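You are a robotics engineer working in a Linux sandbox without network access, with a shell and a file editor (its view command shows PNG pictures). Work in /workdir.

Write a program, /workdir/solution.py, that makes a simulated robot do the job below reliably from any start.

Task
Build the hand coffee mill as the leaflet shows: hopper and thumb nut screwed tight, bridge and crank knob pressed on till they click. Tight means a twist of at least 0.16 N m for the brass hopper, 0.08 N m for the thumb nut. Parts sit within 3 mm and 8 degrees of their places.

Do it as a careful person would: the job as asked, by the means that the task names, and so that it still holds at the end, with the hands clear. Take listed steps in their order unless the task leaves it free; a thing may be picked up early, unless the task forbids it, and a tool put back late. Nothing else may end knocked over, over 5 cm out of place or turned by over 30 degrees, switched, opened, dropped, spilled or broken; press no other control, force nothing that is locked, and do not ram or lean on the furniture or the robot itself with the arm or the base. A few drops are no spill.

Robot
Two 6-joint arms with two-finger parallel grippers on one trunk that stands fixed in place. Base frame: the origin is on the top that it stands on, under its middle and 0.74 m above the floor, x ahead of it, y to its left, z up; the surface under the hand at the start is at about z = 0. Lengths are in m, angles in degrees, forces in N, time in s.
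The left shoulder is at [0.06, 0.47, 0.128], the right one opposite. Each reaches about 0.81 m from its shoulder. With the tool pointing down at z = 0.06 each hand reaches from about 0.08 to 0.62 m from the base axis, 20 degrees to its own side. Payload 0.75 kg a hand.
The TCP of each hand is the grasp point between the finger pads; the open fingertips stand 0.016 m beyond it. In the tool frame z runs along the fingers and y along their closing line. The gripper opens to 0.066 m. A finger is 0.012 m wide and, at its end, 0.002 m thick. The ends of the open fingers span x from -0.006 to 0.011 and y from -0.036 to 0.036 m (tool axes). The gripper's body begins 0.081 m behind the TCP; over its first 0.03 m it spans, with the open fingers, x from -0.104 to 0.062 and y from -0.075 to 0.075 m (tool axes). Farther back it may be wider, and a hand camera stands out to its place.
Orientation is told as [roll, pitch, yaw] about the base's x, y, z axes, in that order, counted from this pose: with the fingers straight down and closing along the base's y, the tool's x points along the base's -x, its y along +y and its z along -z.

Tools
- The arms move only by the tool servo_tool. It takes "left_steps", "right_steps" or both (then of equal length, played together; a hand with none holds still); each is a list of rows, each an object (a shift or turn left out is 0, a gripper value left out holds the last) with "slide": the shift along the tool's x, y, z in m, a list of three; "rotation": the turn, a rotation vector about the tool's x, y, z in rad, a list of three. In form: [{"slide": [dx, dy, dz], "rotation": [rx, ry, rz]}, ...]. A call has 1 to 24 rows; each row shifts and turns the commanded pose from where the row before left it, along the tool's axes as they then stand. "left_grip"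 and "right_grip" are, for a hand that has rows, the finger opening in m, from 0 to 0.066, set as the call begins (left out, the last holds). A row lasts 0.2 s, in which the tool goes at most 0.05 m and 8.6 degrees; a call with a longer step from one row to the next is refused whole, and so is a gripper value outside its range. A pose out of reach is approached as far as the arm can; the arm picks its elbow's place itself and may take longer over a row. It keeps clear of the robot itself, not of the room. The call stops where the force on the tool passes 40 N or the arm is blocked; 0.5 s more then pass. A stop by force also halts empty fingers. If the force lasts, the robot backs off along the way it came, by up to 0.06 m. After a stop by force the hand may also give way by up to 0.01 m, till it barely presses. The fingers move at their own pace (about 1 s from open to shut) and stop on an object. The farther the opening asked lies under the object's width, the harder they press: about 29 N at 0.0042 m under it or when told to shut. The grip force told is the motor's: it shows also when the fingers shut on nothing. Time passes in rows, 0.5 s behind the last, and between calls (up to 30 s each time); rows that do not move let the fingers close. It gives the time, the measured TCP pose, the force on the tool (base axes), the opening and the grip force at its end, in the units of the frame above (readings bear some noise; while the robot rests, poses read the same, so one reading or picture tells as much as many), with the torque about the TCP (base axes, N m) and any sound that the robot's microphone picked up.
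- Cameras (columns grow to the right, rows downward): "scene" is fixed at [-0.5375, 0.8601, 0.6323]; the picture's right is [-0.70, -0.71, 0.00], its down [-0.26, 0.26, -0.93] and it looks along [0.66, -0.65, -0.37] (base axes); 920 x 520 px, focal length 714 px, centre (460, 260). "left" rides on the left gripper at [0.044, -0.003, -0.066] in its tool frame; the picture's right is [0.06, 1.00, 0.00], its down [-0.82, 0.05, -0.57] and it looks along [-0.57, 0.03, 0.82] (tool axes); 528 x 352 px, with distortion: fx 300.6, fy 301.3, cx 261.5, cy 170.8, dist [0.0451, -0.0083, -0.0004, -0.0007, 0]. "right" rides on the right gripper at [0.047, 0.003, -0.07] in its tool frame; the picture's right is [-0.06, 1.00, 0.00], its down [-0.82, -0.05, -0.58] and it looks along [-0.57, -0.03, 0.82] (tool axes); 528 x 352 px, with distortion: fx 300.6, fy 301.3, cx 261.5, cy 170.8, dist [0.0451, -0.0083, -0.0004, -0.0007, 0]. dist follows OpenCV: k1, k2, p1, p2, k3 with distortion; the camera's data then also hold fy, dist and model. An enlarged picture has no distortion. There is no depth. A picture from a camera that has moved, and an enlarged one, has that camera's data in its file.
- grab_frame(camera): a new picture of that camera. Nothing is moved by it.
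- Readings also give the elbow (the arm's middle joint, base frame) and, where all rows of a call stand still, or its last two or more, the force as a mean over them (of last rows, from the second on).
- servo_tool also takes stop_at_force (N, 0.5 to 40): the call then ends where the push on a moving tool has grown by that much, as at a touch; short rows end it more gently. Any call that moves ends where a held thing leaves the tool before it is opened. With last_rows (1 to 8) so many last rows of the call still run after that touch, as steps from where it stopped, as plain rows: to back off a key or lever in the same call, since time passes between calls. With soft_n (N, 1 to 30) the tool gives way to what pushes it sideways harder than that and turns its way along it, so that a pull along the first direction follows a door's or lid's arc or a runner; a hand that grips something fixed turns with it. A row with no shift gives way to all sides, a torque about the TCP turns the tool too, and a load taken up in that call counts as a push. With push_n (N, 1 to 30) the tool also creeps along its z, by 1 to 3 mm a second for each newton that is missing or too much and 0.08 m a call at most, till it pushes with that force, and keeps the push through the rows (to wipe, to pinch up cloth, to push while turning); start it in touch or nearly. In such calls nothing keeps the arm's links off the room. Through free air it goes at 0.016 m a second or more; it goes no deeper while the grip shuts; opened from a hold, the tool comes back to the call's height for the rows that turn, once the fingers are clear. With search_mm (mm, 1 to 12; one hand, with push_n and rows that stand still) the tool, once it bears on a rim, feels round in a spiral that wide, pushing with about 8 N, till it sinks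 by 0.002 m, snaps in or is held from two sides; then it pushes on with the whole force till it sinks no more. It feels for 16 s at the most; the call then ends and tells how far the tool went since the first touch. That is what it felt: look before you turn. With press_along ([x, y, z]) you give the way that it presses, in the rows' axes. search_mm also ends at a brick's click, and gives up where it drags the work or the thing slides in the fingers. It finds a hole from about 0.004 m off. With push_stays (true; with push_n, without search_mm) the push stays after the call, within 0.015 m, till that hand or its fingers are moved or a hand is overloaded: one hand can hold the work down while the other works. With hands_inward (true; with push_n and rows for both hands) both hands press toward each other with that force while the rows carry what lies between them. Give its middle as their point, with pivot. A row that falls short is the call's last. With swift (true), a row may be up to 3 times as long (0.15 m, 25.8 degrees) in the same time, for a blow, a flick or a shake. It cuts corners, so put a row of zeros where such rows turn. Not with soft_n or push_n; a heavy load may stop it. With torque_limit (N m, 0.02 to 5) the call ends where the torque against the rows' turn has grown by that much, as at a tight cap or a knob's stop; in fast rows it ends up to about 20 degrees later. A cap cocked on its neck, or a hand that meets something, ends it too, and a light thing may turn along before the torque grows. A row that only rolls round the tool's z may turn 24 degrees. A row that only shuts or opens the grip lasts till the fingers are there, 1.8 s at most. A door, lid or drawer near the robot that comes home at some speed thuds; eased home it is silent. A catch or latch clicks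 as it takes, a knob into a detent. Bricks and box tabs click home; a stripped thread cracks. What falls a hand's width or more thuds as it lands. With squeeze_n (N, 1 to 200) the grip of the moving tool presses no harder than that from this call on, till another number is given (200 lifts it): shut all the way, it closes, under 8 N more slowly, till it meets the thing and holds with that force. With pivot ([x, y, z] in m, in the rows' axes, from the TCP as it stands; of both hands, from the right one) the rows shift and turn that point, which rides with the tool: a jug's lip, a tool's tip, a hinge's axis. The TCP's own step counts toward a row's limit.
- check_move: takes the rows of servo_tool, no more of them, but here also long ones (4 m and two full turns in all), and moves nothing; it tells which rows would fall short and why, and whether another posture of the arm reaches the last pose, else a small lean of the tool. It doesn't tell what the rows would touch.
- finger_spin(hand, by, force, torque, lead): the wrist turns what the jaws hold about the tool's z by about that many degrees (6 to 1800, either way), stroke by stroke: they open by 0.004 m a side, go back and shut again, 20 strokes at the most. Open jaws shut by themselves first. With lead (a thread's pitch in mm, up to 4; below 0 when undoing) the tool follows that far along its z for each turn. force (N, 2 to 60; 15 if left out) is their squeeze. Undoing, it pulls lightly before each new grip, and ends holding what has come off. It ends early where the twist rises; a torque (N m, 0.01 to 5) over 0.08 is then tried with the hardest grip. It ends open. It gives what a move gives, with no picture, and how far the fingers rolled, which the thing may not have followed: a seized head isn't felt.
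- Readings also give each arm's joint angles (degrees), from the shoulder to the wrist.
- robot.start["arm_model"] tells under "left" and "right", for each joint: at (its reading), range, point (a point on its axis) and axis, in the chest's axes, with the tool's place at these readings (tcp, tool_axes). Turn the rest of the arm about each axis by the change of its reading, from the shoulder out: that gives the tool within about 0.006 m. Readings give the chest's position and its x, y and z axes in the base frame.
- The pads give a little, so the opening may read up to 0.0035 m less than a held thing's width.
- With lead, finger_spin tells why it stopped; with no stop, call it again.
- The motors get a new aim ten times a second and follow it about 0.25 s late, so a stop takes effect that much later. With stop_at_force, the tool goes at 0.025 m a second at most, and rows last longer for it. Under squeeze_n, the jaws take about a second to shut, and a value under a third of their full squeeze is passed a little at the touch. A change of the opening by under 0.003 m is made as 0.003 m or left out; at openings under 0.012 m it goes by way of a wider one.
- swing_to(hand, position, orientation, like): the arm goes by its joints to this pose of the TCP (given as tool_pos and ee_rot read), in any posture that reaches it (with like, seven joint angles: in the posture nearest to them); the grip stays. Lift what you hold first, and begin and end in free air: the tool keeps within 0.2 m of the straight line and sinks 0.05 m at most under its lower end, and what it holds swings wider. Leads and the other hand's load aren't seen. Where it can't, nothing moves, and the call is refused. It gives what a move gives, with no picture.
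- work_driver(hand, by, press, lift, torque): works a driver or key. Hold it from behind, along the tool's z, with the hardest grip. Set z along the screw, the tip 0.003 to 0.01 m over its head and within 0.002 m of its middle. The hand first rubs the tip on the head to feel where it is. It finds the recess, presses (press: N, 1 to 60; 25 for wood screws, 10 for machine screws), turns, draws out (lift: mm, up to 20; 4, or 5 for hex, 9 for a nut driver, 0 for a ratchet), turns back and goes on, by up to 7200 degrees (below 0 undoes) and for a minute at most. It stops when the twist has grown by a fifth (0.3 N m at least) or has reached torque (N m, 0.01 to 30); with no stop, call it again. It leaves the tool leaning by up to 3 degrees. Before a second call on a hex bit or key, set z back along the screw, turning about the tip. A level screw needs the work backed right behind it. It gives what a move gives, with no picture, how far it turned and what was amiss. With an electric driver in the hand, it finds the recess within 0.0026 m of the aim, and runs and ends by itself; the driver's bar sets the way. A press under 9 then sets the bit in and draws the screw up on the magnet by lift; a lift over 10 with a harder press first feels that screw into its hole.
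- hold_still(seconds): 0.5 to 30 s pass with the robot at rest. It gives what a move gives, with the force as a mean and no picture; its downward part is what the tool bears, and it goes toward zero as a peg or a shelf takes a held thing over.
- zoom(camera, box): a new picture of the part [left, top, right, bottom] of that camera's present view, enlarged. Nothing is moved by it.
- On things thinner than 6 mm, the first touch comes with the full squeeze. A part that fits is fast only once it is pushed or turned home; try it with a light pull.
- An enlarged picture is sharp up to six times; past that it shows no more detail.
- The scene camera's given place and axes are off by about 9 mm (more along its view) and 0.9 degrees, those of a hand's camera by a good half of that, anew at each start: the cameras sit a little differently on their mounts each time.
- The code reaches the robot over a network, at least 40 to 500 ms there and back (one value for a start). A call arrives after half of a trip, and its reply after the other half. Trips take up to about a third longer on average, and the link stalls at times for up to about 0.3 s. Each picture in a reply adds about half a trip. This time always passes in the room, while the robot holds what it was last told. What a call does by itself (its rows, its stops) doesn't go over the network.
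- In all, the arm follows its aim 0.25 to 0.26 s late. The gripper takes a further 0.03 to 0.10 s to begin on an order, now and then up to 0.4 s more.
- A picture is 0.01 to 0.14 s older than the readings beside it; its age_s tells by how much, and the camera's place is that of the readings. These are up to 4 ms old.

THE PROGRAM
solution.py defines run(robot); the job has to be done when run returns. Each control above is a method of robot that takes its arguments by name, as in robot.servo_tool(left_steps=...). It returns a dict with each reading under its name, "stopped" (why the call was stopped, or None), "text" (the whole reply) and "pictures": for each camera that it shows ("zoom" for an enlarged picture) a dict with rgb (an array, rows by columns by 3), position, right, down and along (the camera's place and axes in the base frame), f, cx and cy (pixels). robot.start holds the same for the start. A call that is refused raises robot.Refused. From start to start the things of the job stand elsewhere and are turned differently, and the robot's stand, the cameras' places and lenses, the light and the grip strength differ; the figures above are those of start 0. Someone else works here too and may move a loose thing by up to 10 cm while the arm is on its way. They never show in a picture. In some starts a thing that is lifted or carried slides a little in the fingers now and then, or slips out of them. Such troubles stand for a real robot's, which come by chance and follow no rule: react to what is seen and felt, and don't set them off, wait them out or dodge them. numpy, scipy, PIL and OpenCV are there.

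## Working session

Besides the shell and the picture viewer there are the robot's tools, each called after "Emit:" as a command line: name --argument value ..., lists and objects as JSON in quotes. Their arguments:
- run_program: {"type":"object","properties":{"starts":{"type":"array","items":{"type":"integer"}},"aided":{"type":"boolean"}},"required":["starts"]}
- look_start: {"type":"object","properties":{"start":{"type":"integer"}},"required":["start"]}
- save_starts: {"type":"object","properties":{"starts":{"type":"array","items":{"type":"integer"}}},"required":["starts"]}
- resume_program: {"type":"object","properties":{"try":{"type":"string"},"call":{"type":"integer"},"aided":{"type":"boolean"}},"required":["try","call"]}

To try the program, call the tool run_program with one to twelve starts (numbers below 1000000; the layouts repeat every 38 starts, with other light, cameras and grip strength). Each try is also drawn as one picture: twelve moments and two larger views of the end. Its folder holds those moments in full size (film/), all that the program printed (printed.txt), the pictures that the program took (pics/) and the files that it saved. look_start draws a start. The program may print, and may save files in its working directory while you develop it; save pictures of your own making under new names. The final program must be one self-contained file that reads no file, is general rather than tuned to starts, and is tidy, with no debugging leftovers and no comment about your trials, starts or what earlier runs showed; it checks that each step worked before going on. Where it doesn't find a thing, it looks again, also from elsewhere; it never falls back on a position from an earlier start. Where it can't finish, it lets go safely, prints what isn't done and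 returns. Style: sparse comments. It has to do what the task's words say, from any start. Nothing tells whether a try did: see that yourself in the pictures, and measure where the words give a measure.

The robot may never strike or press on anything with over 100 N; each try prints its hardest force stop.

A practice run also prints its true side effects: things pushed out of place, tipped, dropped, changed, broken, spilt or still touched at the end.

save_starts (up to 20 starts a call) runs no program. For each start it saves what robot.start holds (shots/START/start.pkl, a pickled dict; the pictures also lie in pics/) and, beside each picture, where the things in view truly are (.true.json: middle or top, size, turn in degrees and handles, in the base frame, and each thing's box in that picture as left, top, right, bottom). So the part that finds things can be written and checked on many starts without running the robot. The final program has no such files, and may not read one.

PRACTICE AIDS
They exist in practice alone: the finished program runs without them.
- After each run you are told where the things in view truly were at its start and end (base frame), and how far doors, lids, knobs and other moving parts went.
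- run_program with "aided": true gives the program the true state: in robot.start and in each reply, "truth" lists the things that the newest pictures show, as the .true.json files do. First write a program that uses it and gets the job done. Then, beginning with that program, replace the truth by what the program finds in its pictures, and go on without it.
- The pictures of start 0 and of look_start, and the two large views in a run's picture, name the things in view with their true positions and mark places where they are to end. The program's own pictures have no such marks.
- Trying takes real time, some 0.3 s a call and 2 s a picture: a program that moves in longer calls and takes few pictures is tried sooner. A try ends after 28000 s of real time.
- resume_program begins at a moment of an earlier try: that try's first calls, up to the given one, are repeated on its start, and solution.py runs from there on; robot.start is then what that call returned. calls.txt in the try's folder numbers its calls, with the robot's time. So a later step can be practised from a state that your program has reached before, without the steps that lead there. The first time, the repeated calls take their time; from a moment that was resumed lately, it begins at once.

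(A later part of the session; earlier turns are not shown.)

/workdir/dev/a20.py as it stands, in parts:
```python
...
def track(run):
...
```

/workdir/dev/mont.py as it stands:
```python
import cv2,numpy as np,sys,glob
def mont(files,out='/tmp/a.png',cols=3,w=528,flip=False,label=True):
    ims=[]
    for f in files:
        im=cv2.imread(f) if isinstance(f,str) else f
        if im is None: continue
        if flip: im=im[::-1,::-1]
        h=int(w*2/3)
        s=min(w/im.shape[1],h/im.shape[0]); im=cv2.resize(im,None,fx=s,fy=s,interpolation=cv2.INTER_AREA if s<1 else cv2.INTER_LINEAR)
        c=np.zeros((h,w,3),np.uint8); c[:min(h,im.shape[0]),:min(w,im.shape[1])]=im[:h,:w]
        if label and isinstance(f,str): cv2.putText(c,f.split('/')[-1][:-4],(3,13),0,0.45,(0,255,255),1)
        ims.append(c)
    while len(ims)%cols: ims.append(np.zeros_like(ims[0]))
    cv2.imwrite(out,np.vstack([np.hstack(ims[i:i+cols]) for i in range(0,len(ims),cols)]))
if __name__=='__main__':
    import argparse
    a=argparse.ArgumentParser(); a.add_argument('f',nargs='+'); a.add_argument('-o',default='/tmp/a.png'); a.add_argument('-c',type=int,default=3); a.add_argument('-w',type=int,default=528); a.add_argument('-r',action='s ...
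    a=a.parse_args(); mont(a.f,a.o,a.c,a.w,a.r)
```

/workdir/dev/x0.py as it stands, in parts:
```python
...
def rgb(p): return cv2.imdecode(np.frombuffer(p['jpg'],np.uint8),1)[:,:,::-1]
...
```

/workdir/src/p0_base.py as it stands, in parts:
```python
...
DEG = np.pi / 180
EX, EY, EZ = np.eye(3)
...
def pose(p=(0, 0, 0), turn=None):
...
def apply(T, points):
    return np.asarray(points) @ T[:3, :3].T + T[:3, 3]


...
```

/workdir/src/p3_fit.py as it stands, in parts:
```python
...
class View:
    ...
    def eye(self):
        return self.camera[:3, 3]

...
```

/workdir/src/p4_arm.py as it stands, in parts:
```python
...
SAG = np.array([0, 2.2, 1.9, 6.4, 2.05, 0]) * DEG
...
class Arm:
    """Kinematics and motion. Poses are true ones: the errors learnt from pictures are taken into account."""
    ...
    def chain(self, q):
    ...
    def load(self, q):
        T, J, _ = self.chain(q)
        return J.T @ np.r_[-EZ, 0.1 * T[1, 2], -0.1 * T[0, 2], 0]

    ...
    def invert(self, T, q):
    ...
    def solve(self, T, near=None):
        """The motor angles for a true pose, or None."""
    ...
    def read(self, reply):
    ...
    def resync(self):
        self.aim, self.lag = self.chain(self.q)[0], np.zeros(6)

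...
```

View /workdir/runs/012_start14/film.png

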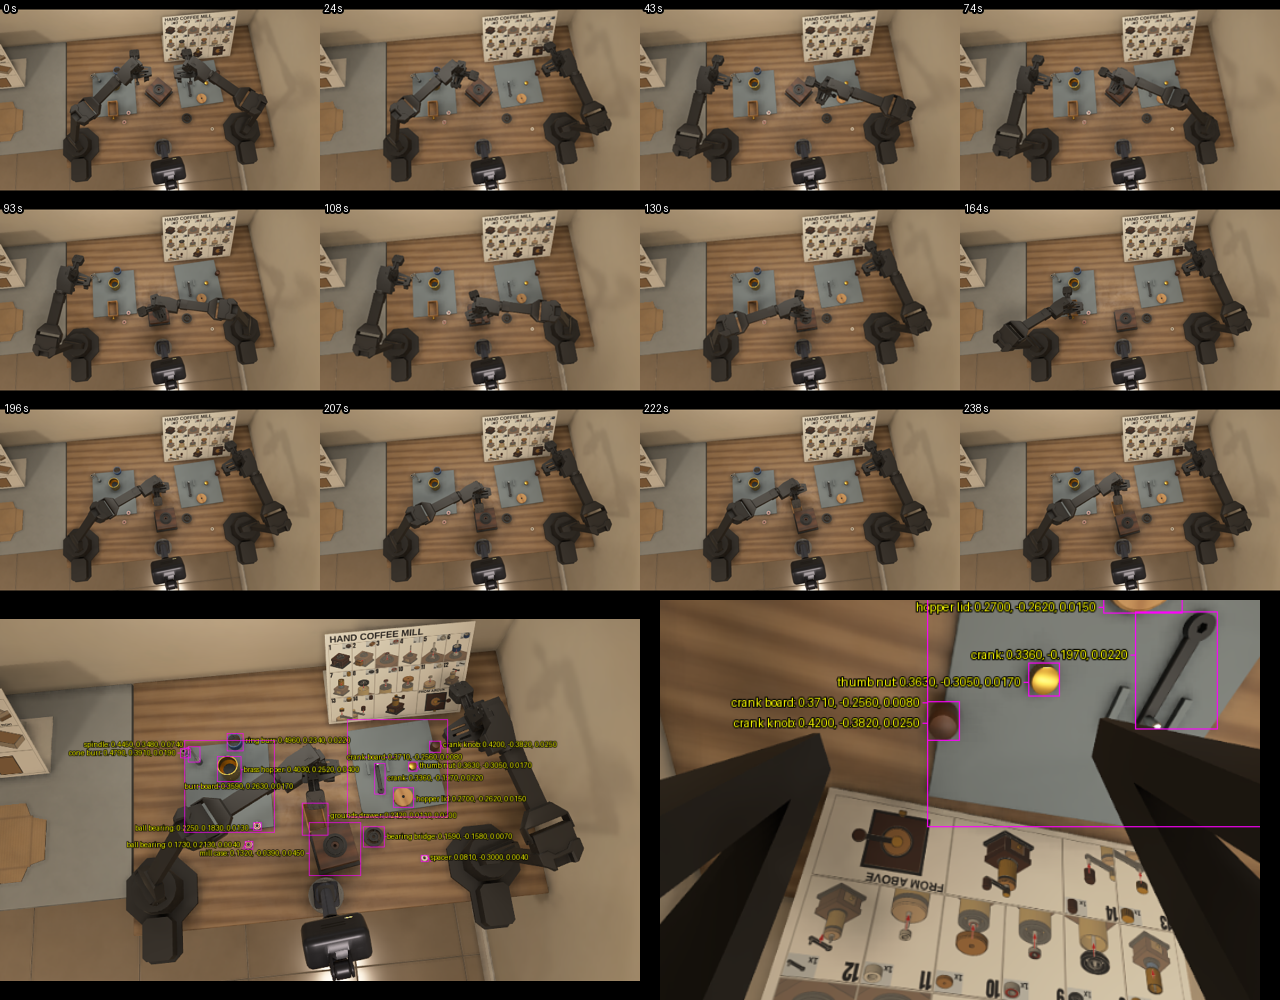

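```bash
cd /workdir/dev; cat > a27.py <<'E'
from a20 import *
O=track(12)
L={e[0]:e for e in load(12)}
for n,s,q0,q,seq,ld in O:
    if s=='left' and 76<n<114 and len(seq)>4:
        print(n,len(seq),'dq',(q-q0)/DEG,'q-cmd(lead)',(q-seq[-2])/DEG,'lead',(seq[-2]-seq[-1])/DEG,'q-cmd-sag',(q-seq[-1]-SAG*ld)/DEG,L[n][3]['left_ft_force'])
E
python3 a27.py; cat ../runs/010_start14/printed.txt | cut -c1-150 | sed -n 1,75p
```

```text
77 5 dq [ 0.07 -0.99  0.68  0.35 -0.49 -0.12] q-cmd(lead) [-0.22  1.    0.1   0.09 -0.07 -0.4 ] lead [ 0.22 -0.65  0.48  0.1  -0.08  0.34] q-cmd-sag [ 0.   -0.22  0.09  0.19 -0.16 -0.05] [-1.6, -0.6, 0.3]
78 5 dq [-0.01  0.5  -0.18 -0.27  0.4   0.14] q-cmd(lead) [-0.05  0.06  0.94  0.13  0.11 -0.36] lead [ 0.04  0.65 -0.48 -0.1   0.08  0.35] q-cmd-sag [-0.01  0.13 -0.03  0.02  0.19 -0.  ] [2.1, -2.6, -0.7]
79 10 dq [ 0.14  4.13  3.33 -0.06 -7.45  0.33] q-cmd(lead) [-0.16  0.12  0.03 -0.18  0.24 -0.01] lead [ 0.23  0.64  0.48  0.09 -0.08  0.35] q-cmd-sag [ 0.07  0.19  0.07 -0.1   0.17  0.34] [0.4, -0.7, -0.2]
80 5 dq [ 0.03 -0.57 -0.12 -0.09 -0.3  -0.23] q-cmd(lead) [ 0.37  0.88  0.91 -0.33  0.02  0.58] lead [-0.23 -0.64 -0.48  0.11 -0.08 -0.35] q-cmd-sag [ 0.14 -0.34 -0.02 -0.23 -0.06  0.23] [3.3, -1.6, 0.9]
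81 5 dq [ 0.03  0.43  0.37  0.09  0.19 -0.12] q-cmd(lead) [ 0.43 -0.13  0.31 -0.29 -0.    0.47] lead [-0.23  0.65  0.48  0.09  0.08 -0.34] q-cmd-sag [ 0.2  -0.05  0.35 -0.2   0.08  0.12] [0.6, 0.4, -2.8]
82 5 dq [-0.09 -0.03 -0.48  0.24  0.15  0.15] q-cmd(lead) [ 0.38 -0.11  0.88 -0.09  0.32 -0.1 ] lead [-0.22  0.59 -0.48  0.1  -0.08  0.36] q-cmd-sag [ 0.15 -0.1  -0.04  0.01  0.24  0.26] [-1.3, 0.7, -1.1]
84 8 dq [-0.01 -2.87 -1.86  0.01  4.59  0.06] q-cmd(lead) [ 0.12  0.96  1.07  0.03  0.03 -0.14] lead [-0.   -0.65 -0.48 -0.07  0.08  0.35] q-cmd-sag [ 0.12 -0.26  0.11 -0.04  0.1   0.2 ] [-2.5, 4.0, -0.4]
87 25 dq [  5.11  13.88 -57.2    9.15  15.99 -90.86] q-cmd(lead) [ 0.2   1.04 -0.75  0.17  0.36 -6.37] lead [ 0.12 -0.88  2.2  -0.25 -0.39  6.87] q-cmd-sag [ 0.32 -0.78  0.8   0.01 -0.12  0.5 ] [-6.8, 7.5, -6.8]
88 25 dq [  3.96  35.36 -14.64  -9.96   6.16 -77.76] q-cmd(lead) [-0.23  0.81  1.32 -0.25 -0.55 -0.27] lead [-0.13 -0.58 -0.26  0.3  -0.05 -0.08] q-cmd-sag [-0.36 -0.95  0.5   0.03 -0.61 -0.36] [1.0, -0.3, 2.2]
92 8 dq [ 1.33 -0.5   3.39  0.15 -2.99  1.36] q-cmd(lead) [-0.15  2.2   0.28 -0.27 -0.05  0.03] lead [ 0.23 -0.65  0.49  0.1  -0.08  0.35] q-cmd-sag [ 0.08  0.38  0.21 -0.18 -0.13  0.38] [4.4, -7.6, -2.2]
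93 5 dq [-0.04 -0.46  0.67 -0.04 -0.35 -0.43] q-cmd(lead) [ 0.33  1.93  0.87 -0.23 -0.59  0.42] lead [-0.23 -0.65  0.48  0.03  0.08 -0.35] q-cmd-sag [ 0.1   0.12  0.79 -0.22 -0.52  0.07] [2.3, -4.7, -2.0]
94 5 dq [-0.1  -0.05 -0.94  0.16  0.51  0.04] q-cmd(lead) [ 0.26  1.3   1.05 -0.17 -0.24 -0.29] lead [-0.23 -0.07 -0.49  0.1   0.08  0.35] q-cmd-sag [ 0.03  0.06 -0.   -0.08 -0.16  0.06] [3.7, -7.0, -0.1]
95 5 dq [-0.    0.08  0.59 -0.21  0.13  0.27] q-cmd(lead) [ 0.04  0.65  0.52 -0.14  0.08 -0.05] lead [-0.01  0.65  0.49 -0.1  -0.08  0.35] q-cmd-sag [ 0.03  0.13  0.46 -0.26 -0.    0.3 ] [-3.1, 4.7, -2.8]
96 5 dq [ 0.02 -0.04 -0.36  0.26 -0.27 -0.45] q-cmd(lead) [ 0.04  1.91  1.16 -0.12 -0.14  0.24] lead [ 0.01 -0.64 -0.49  0.1  -0.08 -0.35] q-cmd-sag [ 0.05  0.1   0.12 -0.03 -0.23 -0.11] [3.8, -8.7, -0.5]
97 5 dq [-0.03 -0.07  0.23 -0.11  0.46  0.2 ] q-cmd(lead) [ 0.18  1.08  0.36  0.01  0.14 -0.32] lead [-0.15  0.12  0.48 -0.1   0.08  0.35] q-cmd-sag [ 0.03  0.04  0.29 -0.1   0.22  0.03] [-3.9, 7.2, -2.3]
100 6 dq [ 0.15  1.04 -1.82  0.01  0.34  0.13] q-cmd(lead) [-0.21  0.65  1.16  0.03 -0.14 -0.37] lead [ 0.23  0.65 -0.48 -0.1   0.08  0.35] q-cmd-sag [ 0.02  0.12  0.12 -0.08 -0.06 -0.02] [0.9, -1.8, -0.3]
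101 5 dq [ 0.02  0.02 -0.04 -0.05  0.11  0.03] q-cmd(lead) [-0.09  1.98  0.1  -0.    0.11 -0.37] lead [ 0.12 -0.65  0.48 -0.1  -0.06  0.35] q-cmd-sag [ 0.03  0.15  0.03 -0.12  0.05 -0.02] [0.7, 0.5, -0.6]
102 5 dq [-0.02 -0.   -0.04  0.04  0.18  0.17] q-cmd(lead) [ 0.02  1.99  0.01 -0.04  0.34 -0.21] lead [-0.01 -0.65  0.48 -0.02 -0.08  0.35] q-cmd-sag [ 0.01  0.16 -0.07 -0.07  0.26  0.13] [-1.5, 2.2, -1.6]
103 5 dq [-0.02 -0.09  0.61 -0.05 -0.21 -0.09] q-cmd(lead) [-0.12  1.92  0.55 -0.01  0.21  0.42] lead [ 0.12 -0.65  0.48 -0.1  -0.08 -0.35] q-cmd-sag [-0.01  0.09  0.48 -0.12  0.12  0.07] [-3.8, 6.3, -3.0]
104 5 dq [ 0.03  0.12 -0.5  -0.03 -0.42  0.03] q-cmd(lead) [-0.21  0.73  1.1  -0.16 -0.2   0.15] lead [ 0.23  0.65 -0.48  0.03 -0.08 -0.05] q-cmd-sag [ 0.02  0.2   0.06 -0.15 -0.28  0.1 ] [3.9, -8.0, -0.4]
105 5 dq [ 0.01  0.    0.01 -0.01  0.66 -0.18] q-cmd(lead) [ 0.05  2.05  0.11 -0.25  0.22  0.27] lead [-0.01 -0.65  0.48  0.1   0.08 -0.35] q-cmd-sag [ 0.03  0.22  0.03 -0.17  0.3  -0.08] [-4.1, 7.5, -3.2]
107 8 dq [ 0.89 -0.75  2.03  0.12 -1.3   0.98] q-cmd(lead) [-0.28  2.32  0.27 -0.15 -0.03 -0.45] lead [ 0.23 -0.65  0.48  0.1  -0.08  0.35] q-cmd-sag [-0.05  0.5   0.2  -0.06 -0.12 -0.1 ] [-1.0, 1.2, -2.8]
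109 9 dq [ 1.6  -1.25  2.2  -0.17 -0.87  1.76] q-cmd(lead) [-0.17  2.46 -0.07 -0.13  0.21 -0.18] lead [ 0.23 -0.65  0.48 -0.1  -0.08  0.35] q-cmd-sag [ 0.06  0.66 -0.13 -0.24  0.13  0.17] [3.9, -7.6, -1.4]
111 11 dq [ 1.2  -2.2   3.69 -0.17 -1.92  2.38] q-cmd(lead) [-1.52  2.31 -0.08 -0.52 -0.09 -0.35] lead [ 0.23 -0.65  0.48  0.1  -0.08  0.35] q-cmd-sag [-1.3   0.53 -0.15 -0.43 -0.18 -0.  ] [7.5, -7.4, -1.4]
[73.36 28.08 55.92  0.23 96.62  3.24] [-0.05  1.45  0.76  0.24  0.07 -0.13]
ramp cmd [0.  0.2 0.  0.  0.  0. ] q [ 0.   -0.01 -0.01 -0.01 -0.08  0.  ] [ 1.2 -4.6 -0.3] 7.6
ramp cmd [0.  0.4 0.  0.  0.  0. ] q [ 0.01 -0.04  0.03 -0.01 -0.19  0.01] [-0.1 -3.5  2.7] 8.4
ramp cmd [0.  0.6 0.  0.  0.  0. ] q [ 0.   -0.09  0.1  -0.01 -0.12  0.  ] [-1.9  5.1 -2.1] 9.2
ramp cmd [0.  0.8 0.  0.  0.  0. ] q [-0.   -0.04  0.02 -0.01 -0.18 -0.  ] [-0.3 -1.6  1.5] 10.1
ramp cmd [0. 1. 0. 0. 0. 0.] q [ 0.02  0.03  0.07 -0.02 -0.4   0.02] [ 0.7 -3.5  3.4] 10.9
ramp cmd [0.  1.2 0.  0.  0.  0. ] q [ 0.   -0.01  0.2  -0.21 -0.38 -0.02] [-2.3  5.5  0. ] 11.7
ramp cmd [0.  1.4 0.  0.  0.  0. ] q [ 0.02  0.39  0.2  -0.17  0.02  0.  ] [-4.7 12.5 -3.2] 12.6
ramp cmd [0.  1.6 0.  0.  0.  0. ] q [ 0.01  0.62 -0.   -0.17 -0.11 -0.01] [-0.6  2.4  1.2] 13.4
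hold cmd [0.  1.6 0.  0.  0.  0. ] q [ 0.01  0.61  0.07 -0.17 -0.17 -0.01] [-0.3  3.   1.5] 16.0
ramp cmd [0.  1.4 0.  0.  0.  0. ] q [ 0.01  0.59  0.12 -0.17 -0.1  -0.01] [-1.7  7.3 -2.7] 16.8
ramp cmd [0.  1.2 0.  0.  0.  0. ] q [ 0.01  0.6   0.15 -0.15  0.06 -0.  ] [-2.4  6.1 -2.4] 17.7
ramp cmd [0. 1. 0. 0. 0. 0.] q [-0.01  0.66 -0.12 -0.05  0.27 -0.01] [-3.5 10.2 -4. ] 18.5
ramp cmd [0.  0.8 0.  0.  0.  0. ] q [ 0.02  0.68 -0.38 -0.19 -0.09 -0.  ] [ 1.5 -6.6  2.2] 19.3
ramp cmd [0.  0.6 0.  0.  0.  0. ] q [ 0.02  0.67 -0.35 -0.18 -0.01 -0.01] [ 0.3 -1.8 -1.4] 20.1
ramp cmd [0.  0.4 0.  0.  0.  0. ] q [ 0.01  0.64 -0.33 -0.17  0.29 -0.01] [ 0.2  1.  -2.5] 20.9
ramp cmd [0.  0.2 0.  0.  0.  0. ] q [ 0.    0.61 -0.27 -0.2  -0.22 -0.02] [  5.  -15.3   3.7] 21.8
ramp cmd [0. 0. 0. 0. 0. 0.] q [ 0.    0.56 -0.21 -0.19 -0.13 -0.02] [ 2.3 -8.5 -0.4] 22.6
ramp cmd [ 0.  -0.2  0.   0.   0.   0. ] q [ 0.    0.59 -0.3  -0.17  0.22 -0.02] [ 0.7 -2.5 -3. ] 23.6
ramp cmd [ 0.  -0.4  0.   0.   0.   0. ] q [ 0.05  0.21 -0.22 -0.11 -0.19  0.04] [  3.6 -11.5   1.3] 24.4
ramp cmd [ 0.  -0.6  0.   0.   0.   0. ] q [ 0.05  0.18 -0.31 -0.11 -0.06  0.04] [ 2.6 -9.5 -0.2] 25.2
ramp cmd [ 0.  -0.8  0.   0.   0.   0. ] q [ 0.04 -0.07 -0.37 -0.12  0.05  0.03] [ 2.9 -9.1  0. ] 26.1
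hold cmd [ 0.  -0.8  0.   0.   0.   0. ] q [ 0.05 -0.09 -0.45 -0.13  0.05  0.04] [ 2.1 -6.6  0. ] 28.7
ramp cmd [ 0.  -0.6  0.   0.   0.   0. ] q [-0.   -0.15 -0.39 -0.04 -0.16 -0.01] [  4.  -11.7   3.5] 29.5
ramp cmd [ 0.  -0.4  0.   0.   0.   0. ] q [ 0.03 -0.15 -0.12 -0.12 -0.03  0.02] [-1.3  2.4 -3.6] 30.4
ramp cmd [ 0.  -0.2  0.   0.   0.   0. ] q [-0.01 -0.16 -0.14 -0.02 -0.1  -0.01] [ 0.8 -4.3  1.2] 31.2
ramp cmd [0. 0. 0. 0. 0. 0.] q [ 0.01 -0.19 -0.07 -0.04 -0.44  0.  ] [ 1.4 -8.6  3. ] 32.1
hold cmd [0. 0. 0. 0. 0. 0.] q [ 0.01 -0.2   0.01 -0.04 -0.5   0.  ] [ 2.7 -6.5  2.3] 34.7
step cmd [0.  1.5 0.  0.  0.  0. ] q [ 0.02  0.59 -0.03 -0.08 -0.16  0.01] [-3.   9.1 -2.3] 35.5
hold cmd [0.  1.5 0.  0.  0.  0. ] q [ 0.03  0.67  0.03 -0.07 -0.19  0.02] [-3.1  9.9 -2.9] 36.6
hold cmd [0.  1.5 0.  0.  0.  0. ] q [ 0.02  0.7  -0.03 -0.07 -0.17  0.01] [-3.6 10.3 -3.1] 39.2
hold cmd [0.  1.5 0.  0.  0.  0. ] q [ 0.02  0.81 -0.14 -0.07 -0.16  0.01] [-2.6  6.3 -2. ] 47.9
step cmd [0. 0. 0. 0. 0. 0.] q [ 0.04  0.49 -0.23 -0.19 -0.15  0.02] [  4.2 -14.8   4.2] 48.7
hold cmd [0. 0. 0. 0. 0. 0.] q [ 0.02  0.39 -0.15 -0.1  -0.24  0.  ] [  5.1 -15.1   4.3] 49.8
hold cmd [0. 0. 0. 0. 0. 0.] q [ 0.03  0.32 -0.12 -0.1  -0.19  0.02] [  3.8 -13.2   3.1] 52.4
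hold cmd [0. 0. 0. 0. 0. 0.] q [ 0.02  0.11  0.07 -0.11 -0.27  0.01] [ 3.5 -9.6  2. ] 61.0
ramp cmd [0.  0.  0.2 0.  0.  0. ] q [ 0.03  0.11  0.06 -0.11 -0.35  0.01] [  2.8 -10.8   2.3] 61.9
ramp cmd [0.  0.  0.4 0.  0.  0. ] q [ 0.01  0.04  0.24 -0.1  -0.17 -0.1 ] [ 1.7 -5.1 -0.9] 62.8
ramp cmd [0.  0.  0.6 0.  0.  0. ] q [ 0.02  0.01  0.39 -0.09 -0.19 -0.09] [ 1.4 -4.5 -0.5] 63.6
ramp cmd [0.  0.  0.8 0.  0.  0. ] q [ 0.04  0.05  0.49 -0.09 -0.34 -0.07] [  2.9 -12.3   3.8] 64.4
ramp cmd [0. 0. 1. 0. 0. 0.] q [ 0.05  0.02  0.57 -0.09 -0.38 -0.06] [ 2.2 -9.5  2.6] 65.3
ramp cmd [0.  0.  1.2 0.  0.  0. ] q [ 0.04  0.05  0.47 -0.07  0.08 -0.06] [ 0.9 -5.5  1.5] 66.1
ramp cmd [0.  0.  1.4 0.  0.  0. ] q [ 0.01 -0.01  0.87 -0.06 -0.15  0.01] [  2.6 -10.9   4.5] 66.9
ramp cmd [0.  0.  1.6 0.  0.  0. ] q [ 0.04  0.    0.91 -0.13  0.29  0.03] [-0.9  1.8 -2.2] 67.8
hold cmd [0.  0.  1.6 0.  0.  0. ] q [ 0.04  0.02  0.85 -0.13  0.34 -0.08] [-0.2  2.9 -1.4] 70.4
ramp cmd [0.  0.  1.4 0.  0.  0. ] q [ 0.05  0.09  0.62 -0.12  0.7  -0.06] [-2.9  9.  -4.6] 71.2
ramp cmd [0.  0.  1.2 0.  0.  0. ] q [ 0.02  0.04  0.73 -0.15  0.14  0.  ] [-0.9  0.4 -2.4] 72.0
ramp cmd [0. 0. 1. 0. 0. 0.] q [ 0.03  0.01  0.74 -0.15  0.16  0.01] [-1.1  2.3 -2.1] 73.1
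ramp cmd [0.  0.  0.8 0.  0.  0. ] q [ 0.02  0.02  0.55  0.04  0.23 -0.07] [-0.1  1.  -1.3] 73.9
ramp cmd [0.  0.  0.6 0.  0.  0. ] q [ 0.03  0.04  0.49 -0.06  0.17 -0.08] [-1.6  5.6 -3.5] 74.8
ramp cmd [0.  0.  0.4 0.  0.  0. ] q [ 0.03 -0.03  0.21 -0.08  0.23 -0.08] [-3.4  8.1 -4.7] 75.6
ramp cmd [0.  0.  0.2 0.  0.  0. ] q [ 0.04 -0.03  0.03 -0.2   0.11 -0.09] [-0.1  1.8 -1.8] 76.4
ramp cmd [0. 0. 0. 0. 0. 0.] q [ 0.07  0.04 -0.34 -0.2   0.41 -0.06] [-2.3  7.4 -4.9] 77.2
ramp cmd [ 0.   0.  -0.2  0.   0.   0. ] q [ 0.08  0.01 -0.32 -0.3   0.33  0.04] [-2.1  6.  -5. ] 78.1
ramp cmd [ 0.   0.  -0.4  0.   0.   0. ] q [ 0.04  0.01 -0.33 -0.24 -0.27  0.01] [ 1.  -1.6 -0.7] 78.9
ramp cmd [ 0.   0.  -0.6  0.   0.   0. ] q [ 0.03 -0.04 -0.27 -0.24 -0.28  0.01] [-2.   4.9 -4.6] 79.7
ramp cmd [ 0.   0.  -0.8  0.   0.   0. ] q [ 0.05 -0.05 -0.84 -0.25  0.1  -0.08] [-2.   7.2 -4.2] 80.6
hold cmd [ 0.   0.  -0.8  0.   0.   0. ] q [ 0.05  0.02 -1.05 -0.25  0.25 -0.07] [-0.7  7.1 -4.3] 83.2
ramp cmd [ 0.   0.  -0.6  0.   0.   0. ] q [ 0.07 -0.08 -0.91 -0.25  0.1  -0.06] [ 0.  -0.9  0.8] 84.0
ramp cmd [ 0.   0.  -0.4  0.   0.   0. ] q [ 0.07 -0.03 -0.92 -0.26 -0.14 -0.06] [  3.2 -10.    4.4] 84.8
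ramp cmd [ 0.   0.  -0.2  0.   0.   0. ] q [ 0.04  0.02 -0.65 -0.22  0.24 -0.08] [-0.5  3.6 -3. ] 85.7
ramp cmd [0. 0. 0. 0. 0. 0.] q [ 0.04 -0.04 -0.55 -0.23  0.1  -0.09] [ 1.7 -2.6  1.3] 86.5
hold cmd [0. 0. 0. 0. 0. 0.] q [ 0.09 -0.02 -0.61 -0.33  0.14 -0.05] [ 0.4 -3.5  0.1] 89.1
step cmd [0.  0.  1.5 0.  0.  0. ] q [ 0.05 -0.1   1.31 -0.15 -0.3  -0.06] [ 1.4 -4.7  0.8] 90.0
hold cmd [0.  0.  1.5 0.  0.  0. ] q [ 0.1  -0.02  1.1  -0.23  0.13 -0.03] [-0.8  1.4 -1.5] 91.2
hold cmd [0.  0.  1.5 0.  0.  0. ] q [ 0.11  0.01  1.   -0.23  0.21 -0.02] [-0.1  0.7 -1.4] 93.8
hold cmd [0.  0.  1.5 0.  0.  0. ] q [ 0.14 -0.17  1.17 -0.24  0.11  0.01] [ 0.8  0.7 -1.2] 102.4
step cmd [0. 0. 0. 0. 0. 0.] q [ 0.09 -0.11  0.01 -0.09  0.21 -0.02] [-1.8  6.  -4. ] 103.2
hold cmd [0. 0. 0. 0. 0. 0.] q [ 0.11 -0.14 -0.09 -0.11  0.14  0.  ] [-2.   7.  -3.6] 104.3
hold cmd [0. 0. 0. 0. 0. 0.] q [ 0.11 -0.07 -0.31 -0.11  0.28 -0.  ] [-1.9  4.9 -3.9] 106.9
hold cmd [0. 0. 0. 0. 0. 0.] q [ 0.1  -0.15 -0.38 -0.12  0.24 -0.01] [-1.2  1.8 -1.2] 115.5
ramp cmd [0.  0.  0.  0.  0.2 0. ] q [ 0.1  -0.11 -0.39 -0.12  0.11 -0.02] [  2.7 -10.5   4. ] 116.4
ramp cmd [0.  0.  0.  0.  0.4 0. ] q [ 0.1  -0.2  -0.19 -0.09  0.5  -0.01] [ 0.8 -0.7 -0.7] 117.3
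ramp cmd [0.  0.  0.  0.  0.6 0. ] q [ 0.1  -0.19 -0.22 -0.09  0.52 -0.01] [ 0.9 -1.4 -1.2] 118.1
ramp cmd [0.  0.  0.  0.  0.8 0. ] q [ 0.09 -0.18 -0.25 -0.09  0.54 -0.02] [-0.1 -1.1 -1.2] 118.9
```

```bash
cd /workdir/dev; cat > a28.py <<'E'
from vz import *
def track(run):
    L=load(run)
    class R: pass
    r=R(); st=dict(L[0][3]); st['pictures']={k:{**p,'rgb':rgb(p)} for k,p in st['pictures'].items()}; r.start=st
    arms={s:Arm(r,s) for s in('left','right')}; qa={s:arms[s].q.copy() for s in arms}; out=[]; ok={s:True for s in arms}
    for n,name,kw,d in L[1:]:
        if name=='note' or 'left_tool_pos' not in d: continue
        if name!='servo_tool':
            for a in arms.values(): a.read(d)
            if name!='hold_still': ok[kw.get('hand','left')]=False
            continue
        s='left' if 'left_steps' in kw else 'right'; a=arms[s]; q0=a.q.copy(); seq=[qa[s].copy()]
        for row in kw[s+'_steps']:
            a.aim=a.aim@pose(row['slide'],row.get('rotation',[0,0,0])); qa[s]=a.invert(a.aim,qa[s]); seq.append(qa[s].copy())
        a.read(d)
        if d['stopped'] or 'short' in d['text'] or 'push_n' in kw: a.resync(); qa[s]=a.q.copy(); ok[s]=False
        seq=np.array(seq)
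        if ok[s] and len(seq)>=5 and abs(seq[-2]-seq[-4]).max()<1e-6 and a.gap>0.0 and d[s+'_gripper_force']<5:
            T,J,p=a.chain(a.q); pts=[p[2],p[4],T[:3,3],apply(T,(-0.05,0,-0.1))]
            G=np.array([[np.cross(J[3:,j],x-p[j])@-EZ for x in pts] for j in range(6)])
            out.append(dict(run=run,n=n,s=s,q0=q0,q=a.q.copy(),cmd=seq[-2],lead=seq[-2]-seq[-1],G=G,load=a.load(a.q),last=seq[-2]-seq[-5]))
    return out
if __name__=='__main__':
  O=track(9)+track(11)+[o for o in track(12) if o['n']<113]
  for s in('left','right'):
    for j in range(6):
        R=[o for o in O if o['s']==s and abs(o['q'][j]-o['q0'][j])>0.6*DEG and abs(o['lead'][j])>0.9*[.2,.6,.45,.09,.07,.3][j]*DEG and np.sign(o['lead'][j])==np.sign(o['q'][j]-o['q0'][j])]
        Y=np.array([(o['q']-o['cmd'])[j]/DEG for o in R]); D=-np.array([np.sign(o['lead'][j]) for o in R]); G=np.array([o['G'][j] for o in R]); ld=np.array([o['load'][j] for o in R]); one=np.ones(len(R))
        for nm,X in (('old',np.c_[ld,one,D]),('ldplay',np.c_[ld,one,D,D*abs(ld)]),('full',np.c_[G[:,{1:[0,1,2],2:[1,2]}.get(j,[2,3])],one,D,D*abs(ld)])):
            c=np.linalg.solve(X.T@X+1e-5*np.eye(X.shape[1]),X.T@Y); r=Y-X@c; print(s,j,len(Y),nm,c,'sd',r.std().round(3))
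E
python3 a28.py
```

```text
left 0 42 old [0.   0.01 0.32] sd 0.128
left 0 42 ldplay [0.   0.01 0.32 0.  ] sd 0.128
left 0 42 full [0.   0.   0.01 0.32 0.  ] sd 0.128
left 1 53 old [ 2.89 -0.19  0.56] sd 0.209
left 1 53 ldplay [ 2.64 -0.08  0.01  1.36] sd 0.156
left 1 53 full [-2.48  2.82  2.08 -0.71 -0.07  1.53] sd 0.153
left 2 27 old [1.48 0.13 0.35] sd 0.171
left 2 27 ldplay [ 1.43  0.14  0.38 -0.09] sd 0.171
left 2 27 full [ 1.61  0.18  0.04  0.42 -0.23] sd 0.17
left 3 16 old [-12.16  -0.02   0.36] sd 0.311
left 3 16 ldplay [-68.21   0.01   0.24  65.11] sd 0.283
left 3 16 full [-40.06   1.04   0.01   0.23  75.16] sd 0.279
left 4 26 old [ 3.03  0.01 -0.01] sd 0.19
left 4 26 ldplay [ 12.83  -0.01   0.02 -10.23] sd 0.187
left 4 26 full [ 6.34 -0.6   0.01  0.02 -9.35] sd 0.187
left 5 30 old [-2.24  0.03  0.33] sd 0.316
left 5 30 ldplay [-2.24  0.03  0.33  2.97] sd 0.316
left 5 30 full [-2.7   9.48  0.04  0.33  2.96] sd 0.315
right 0 42 old [ 0.   -0.04  0.3 ] sd 0.111
right 0 42 ldplay [ 0.   -0.04  0.3   0.  ] sd 0.111
right 0 42 full [ 0.    0.   -0.04  0.3   0.  ] sd 0.111
right 1 62 old [ 2.59 -0.08  0.59] sd 0.208
right 1 62 ldplay [ 2.59 -0.06  0.22  0.94] sd 0.182
right 1 62 full [-3.47  4.76  1.15 -1.02  0.19  1.  ] sd 0.178
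right 2 56 old [ 2.25 -0.01  0.42] sd 0.31
right 2 56 ldplay [-0.81  0.92  1.9  -4.94] sd 0.306
right 2 56 full [ 4.48 -0.93 -0.36  1.59 -3.95] sd 0.3
right 3 17 old [ 4.23 -0.13  0.15] sd 0.169
right 3 17 ldplay [ 4.98 -0.13  0.2  -4.18] sd 0.157
right 3 17 full [ 1.    1.49 -0.14  0.21 -4.35] sd 0.151
right 4 35 old [0.22 0.02 0.05] sd 0.21
right 4 35 ldplay [ 31.57  -0.06   0.15 -32.77] sd 0.179
right 4 35 full [ 15.74  -0.8   -0.03   0.15 -31.93] sd 0.179
right 5 34 old [-0.87  0.    0.31] sd 0.237
right 5 34 ldplay [-0.87  0.    0.31  0.75] sd 0.237
right 5 34 full [ -0.25 102.72   0.05   0.34   0.81] sd 0.216
```

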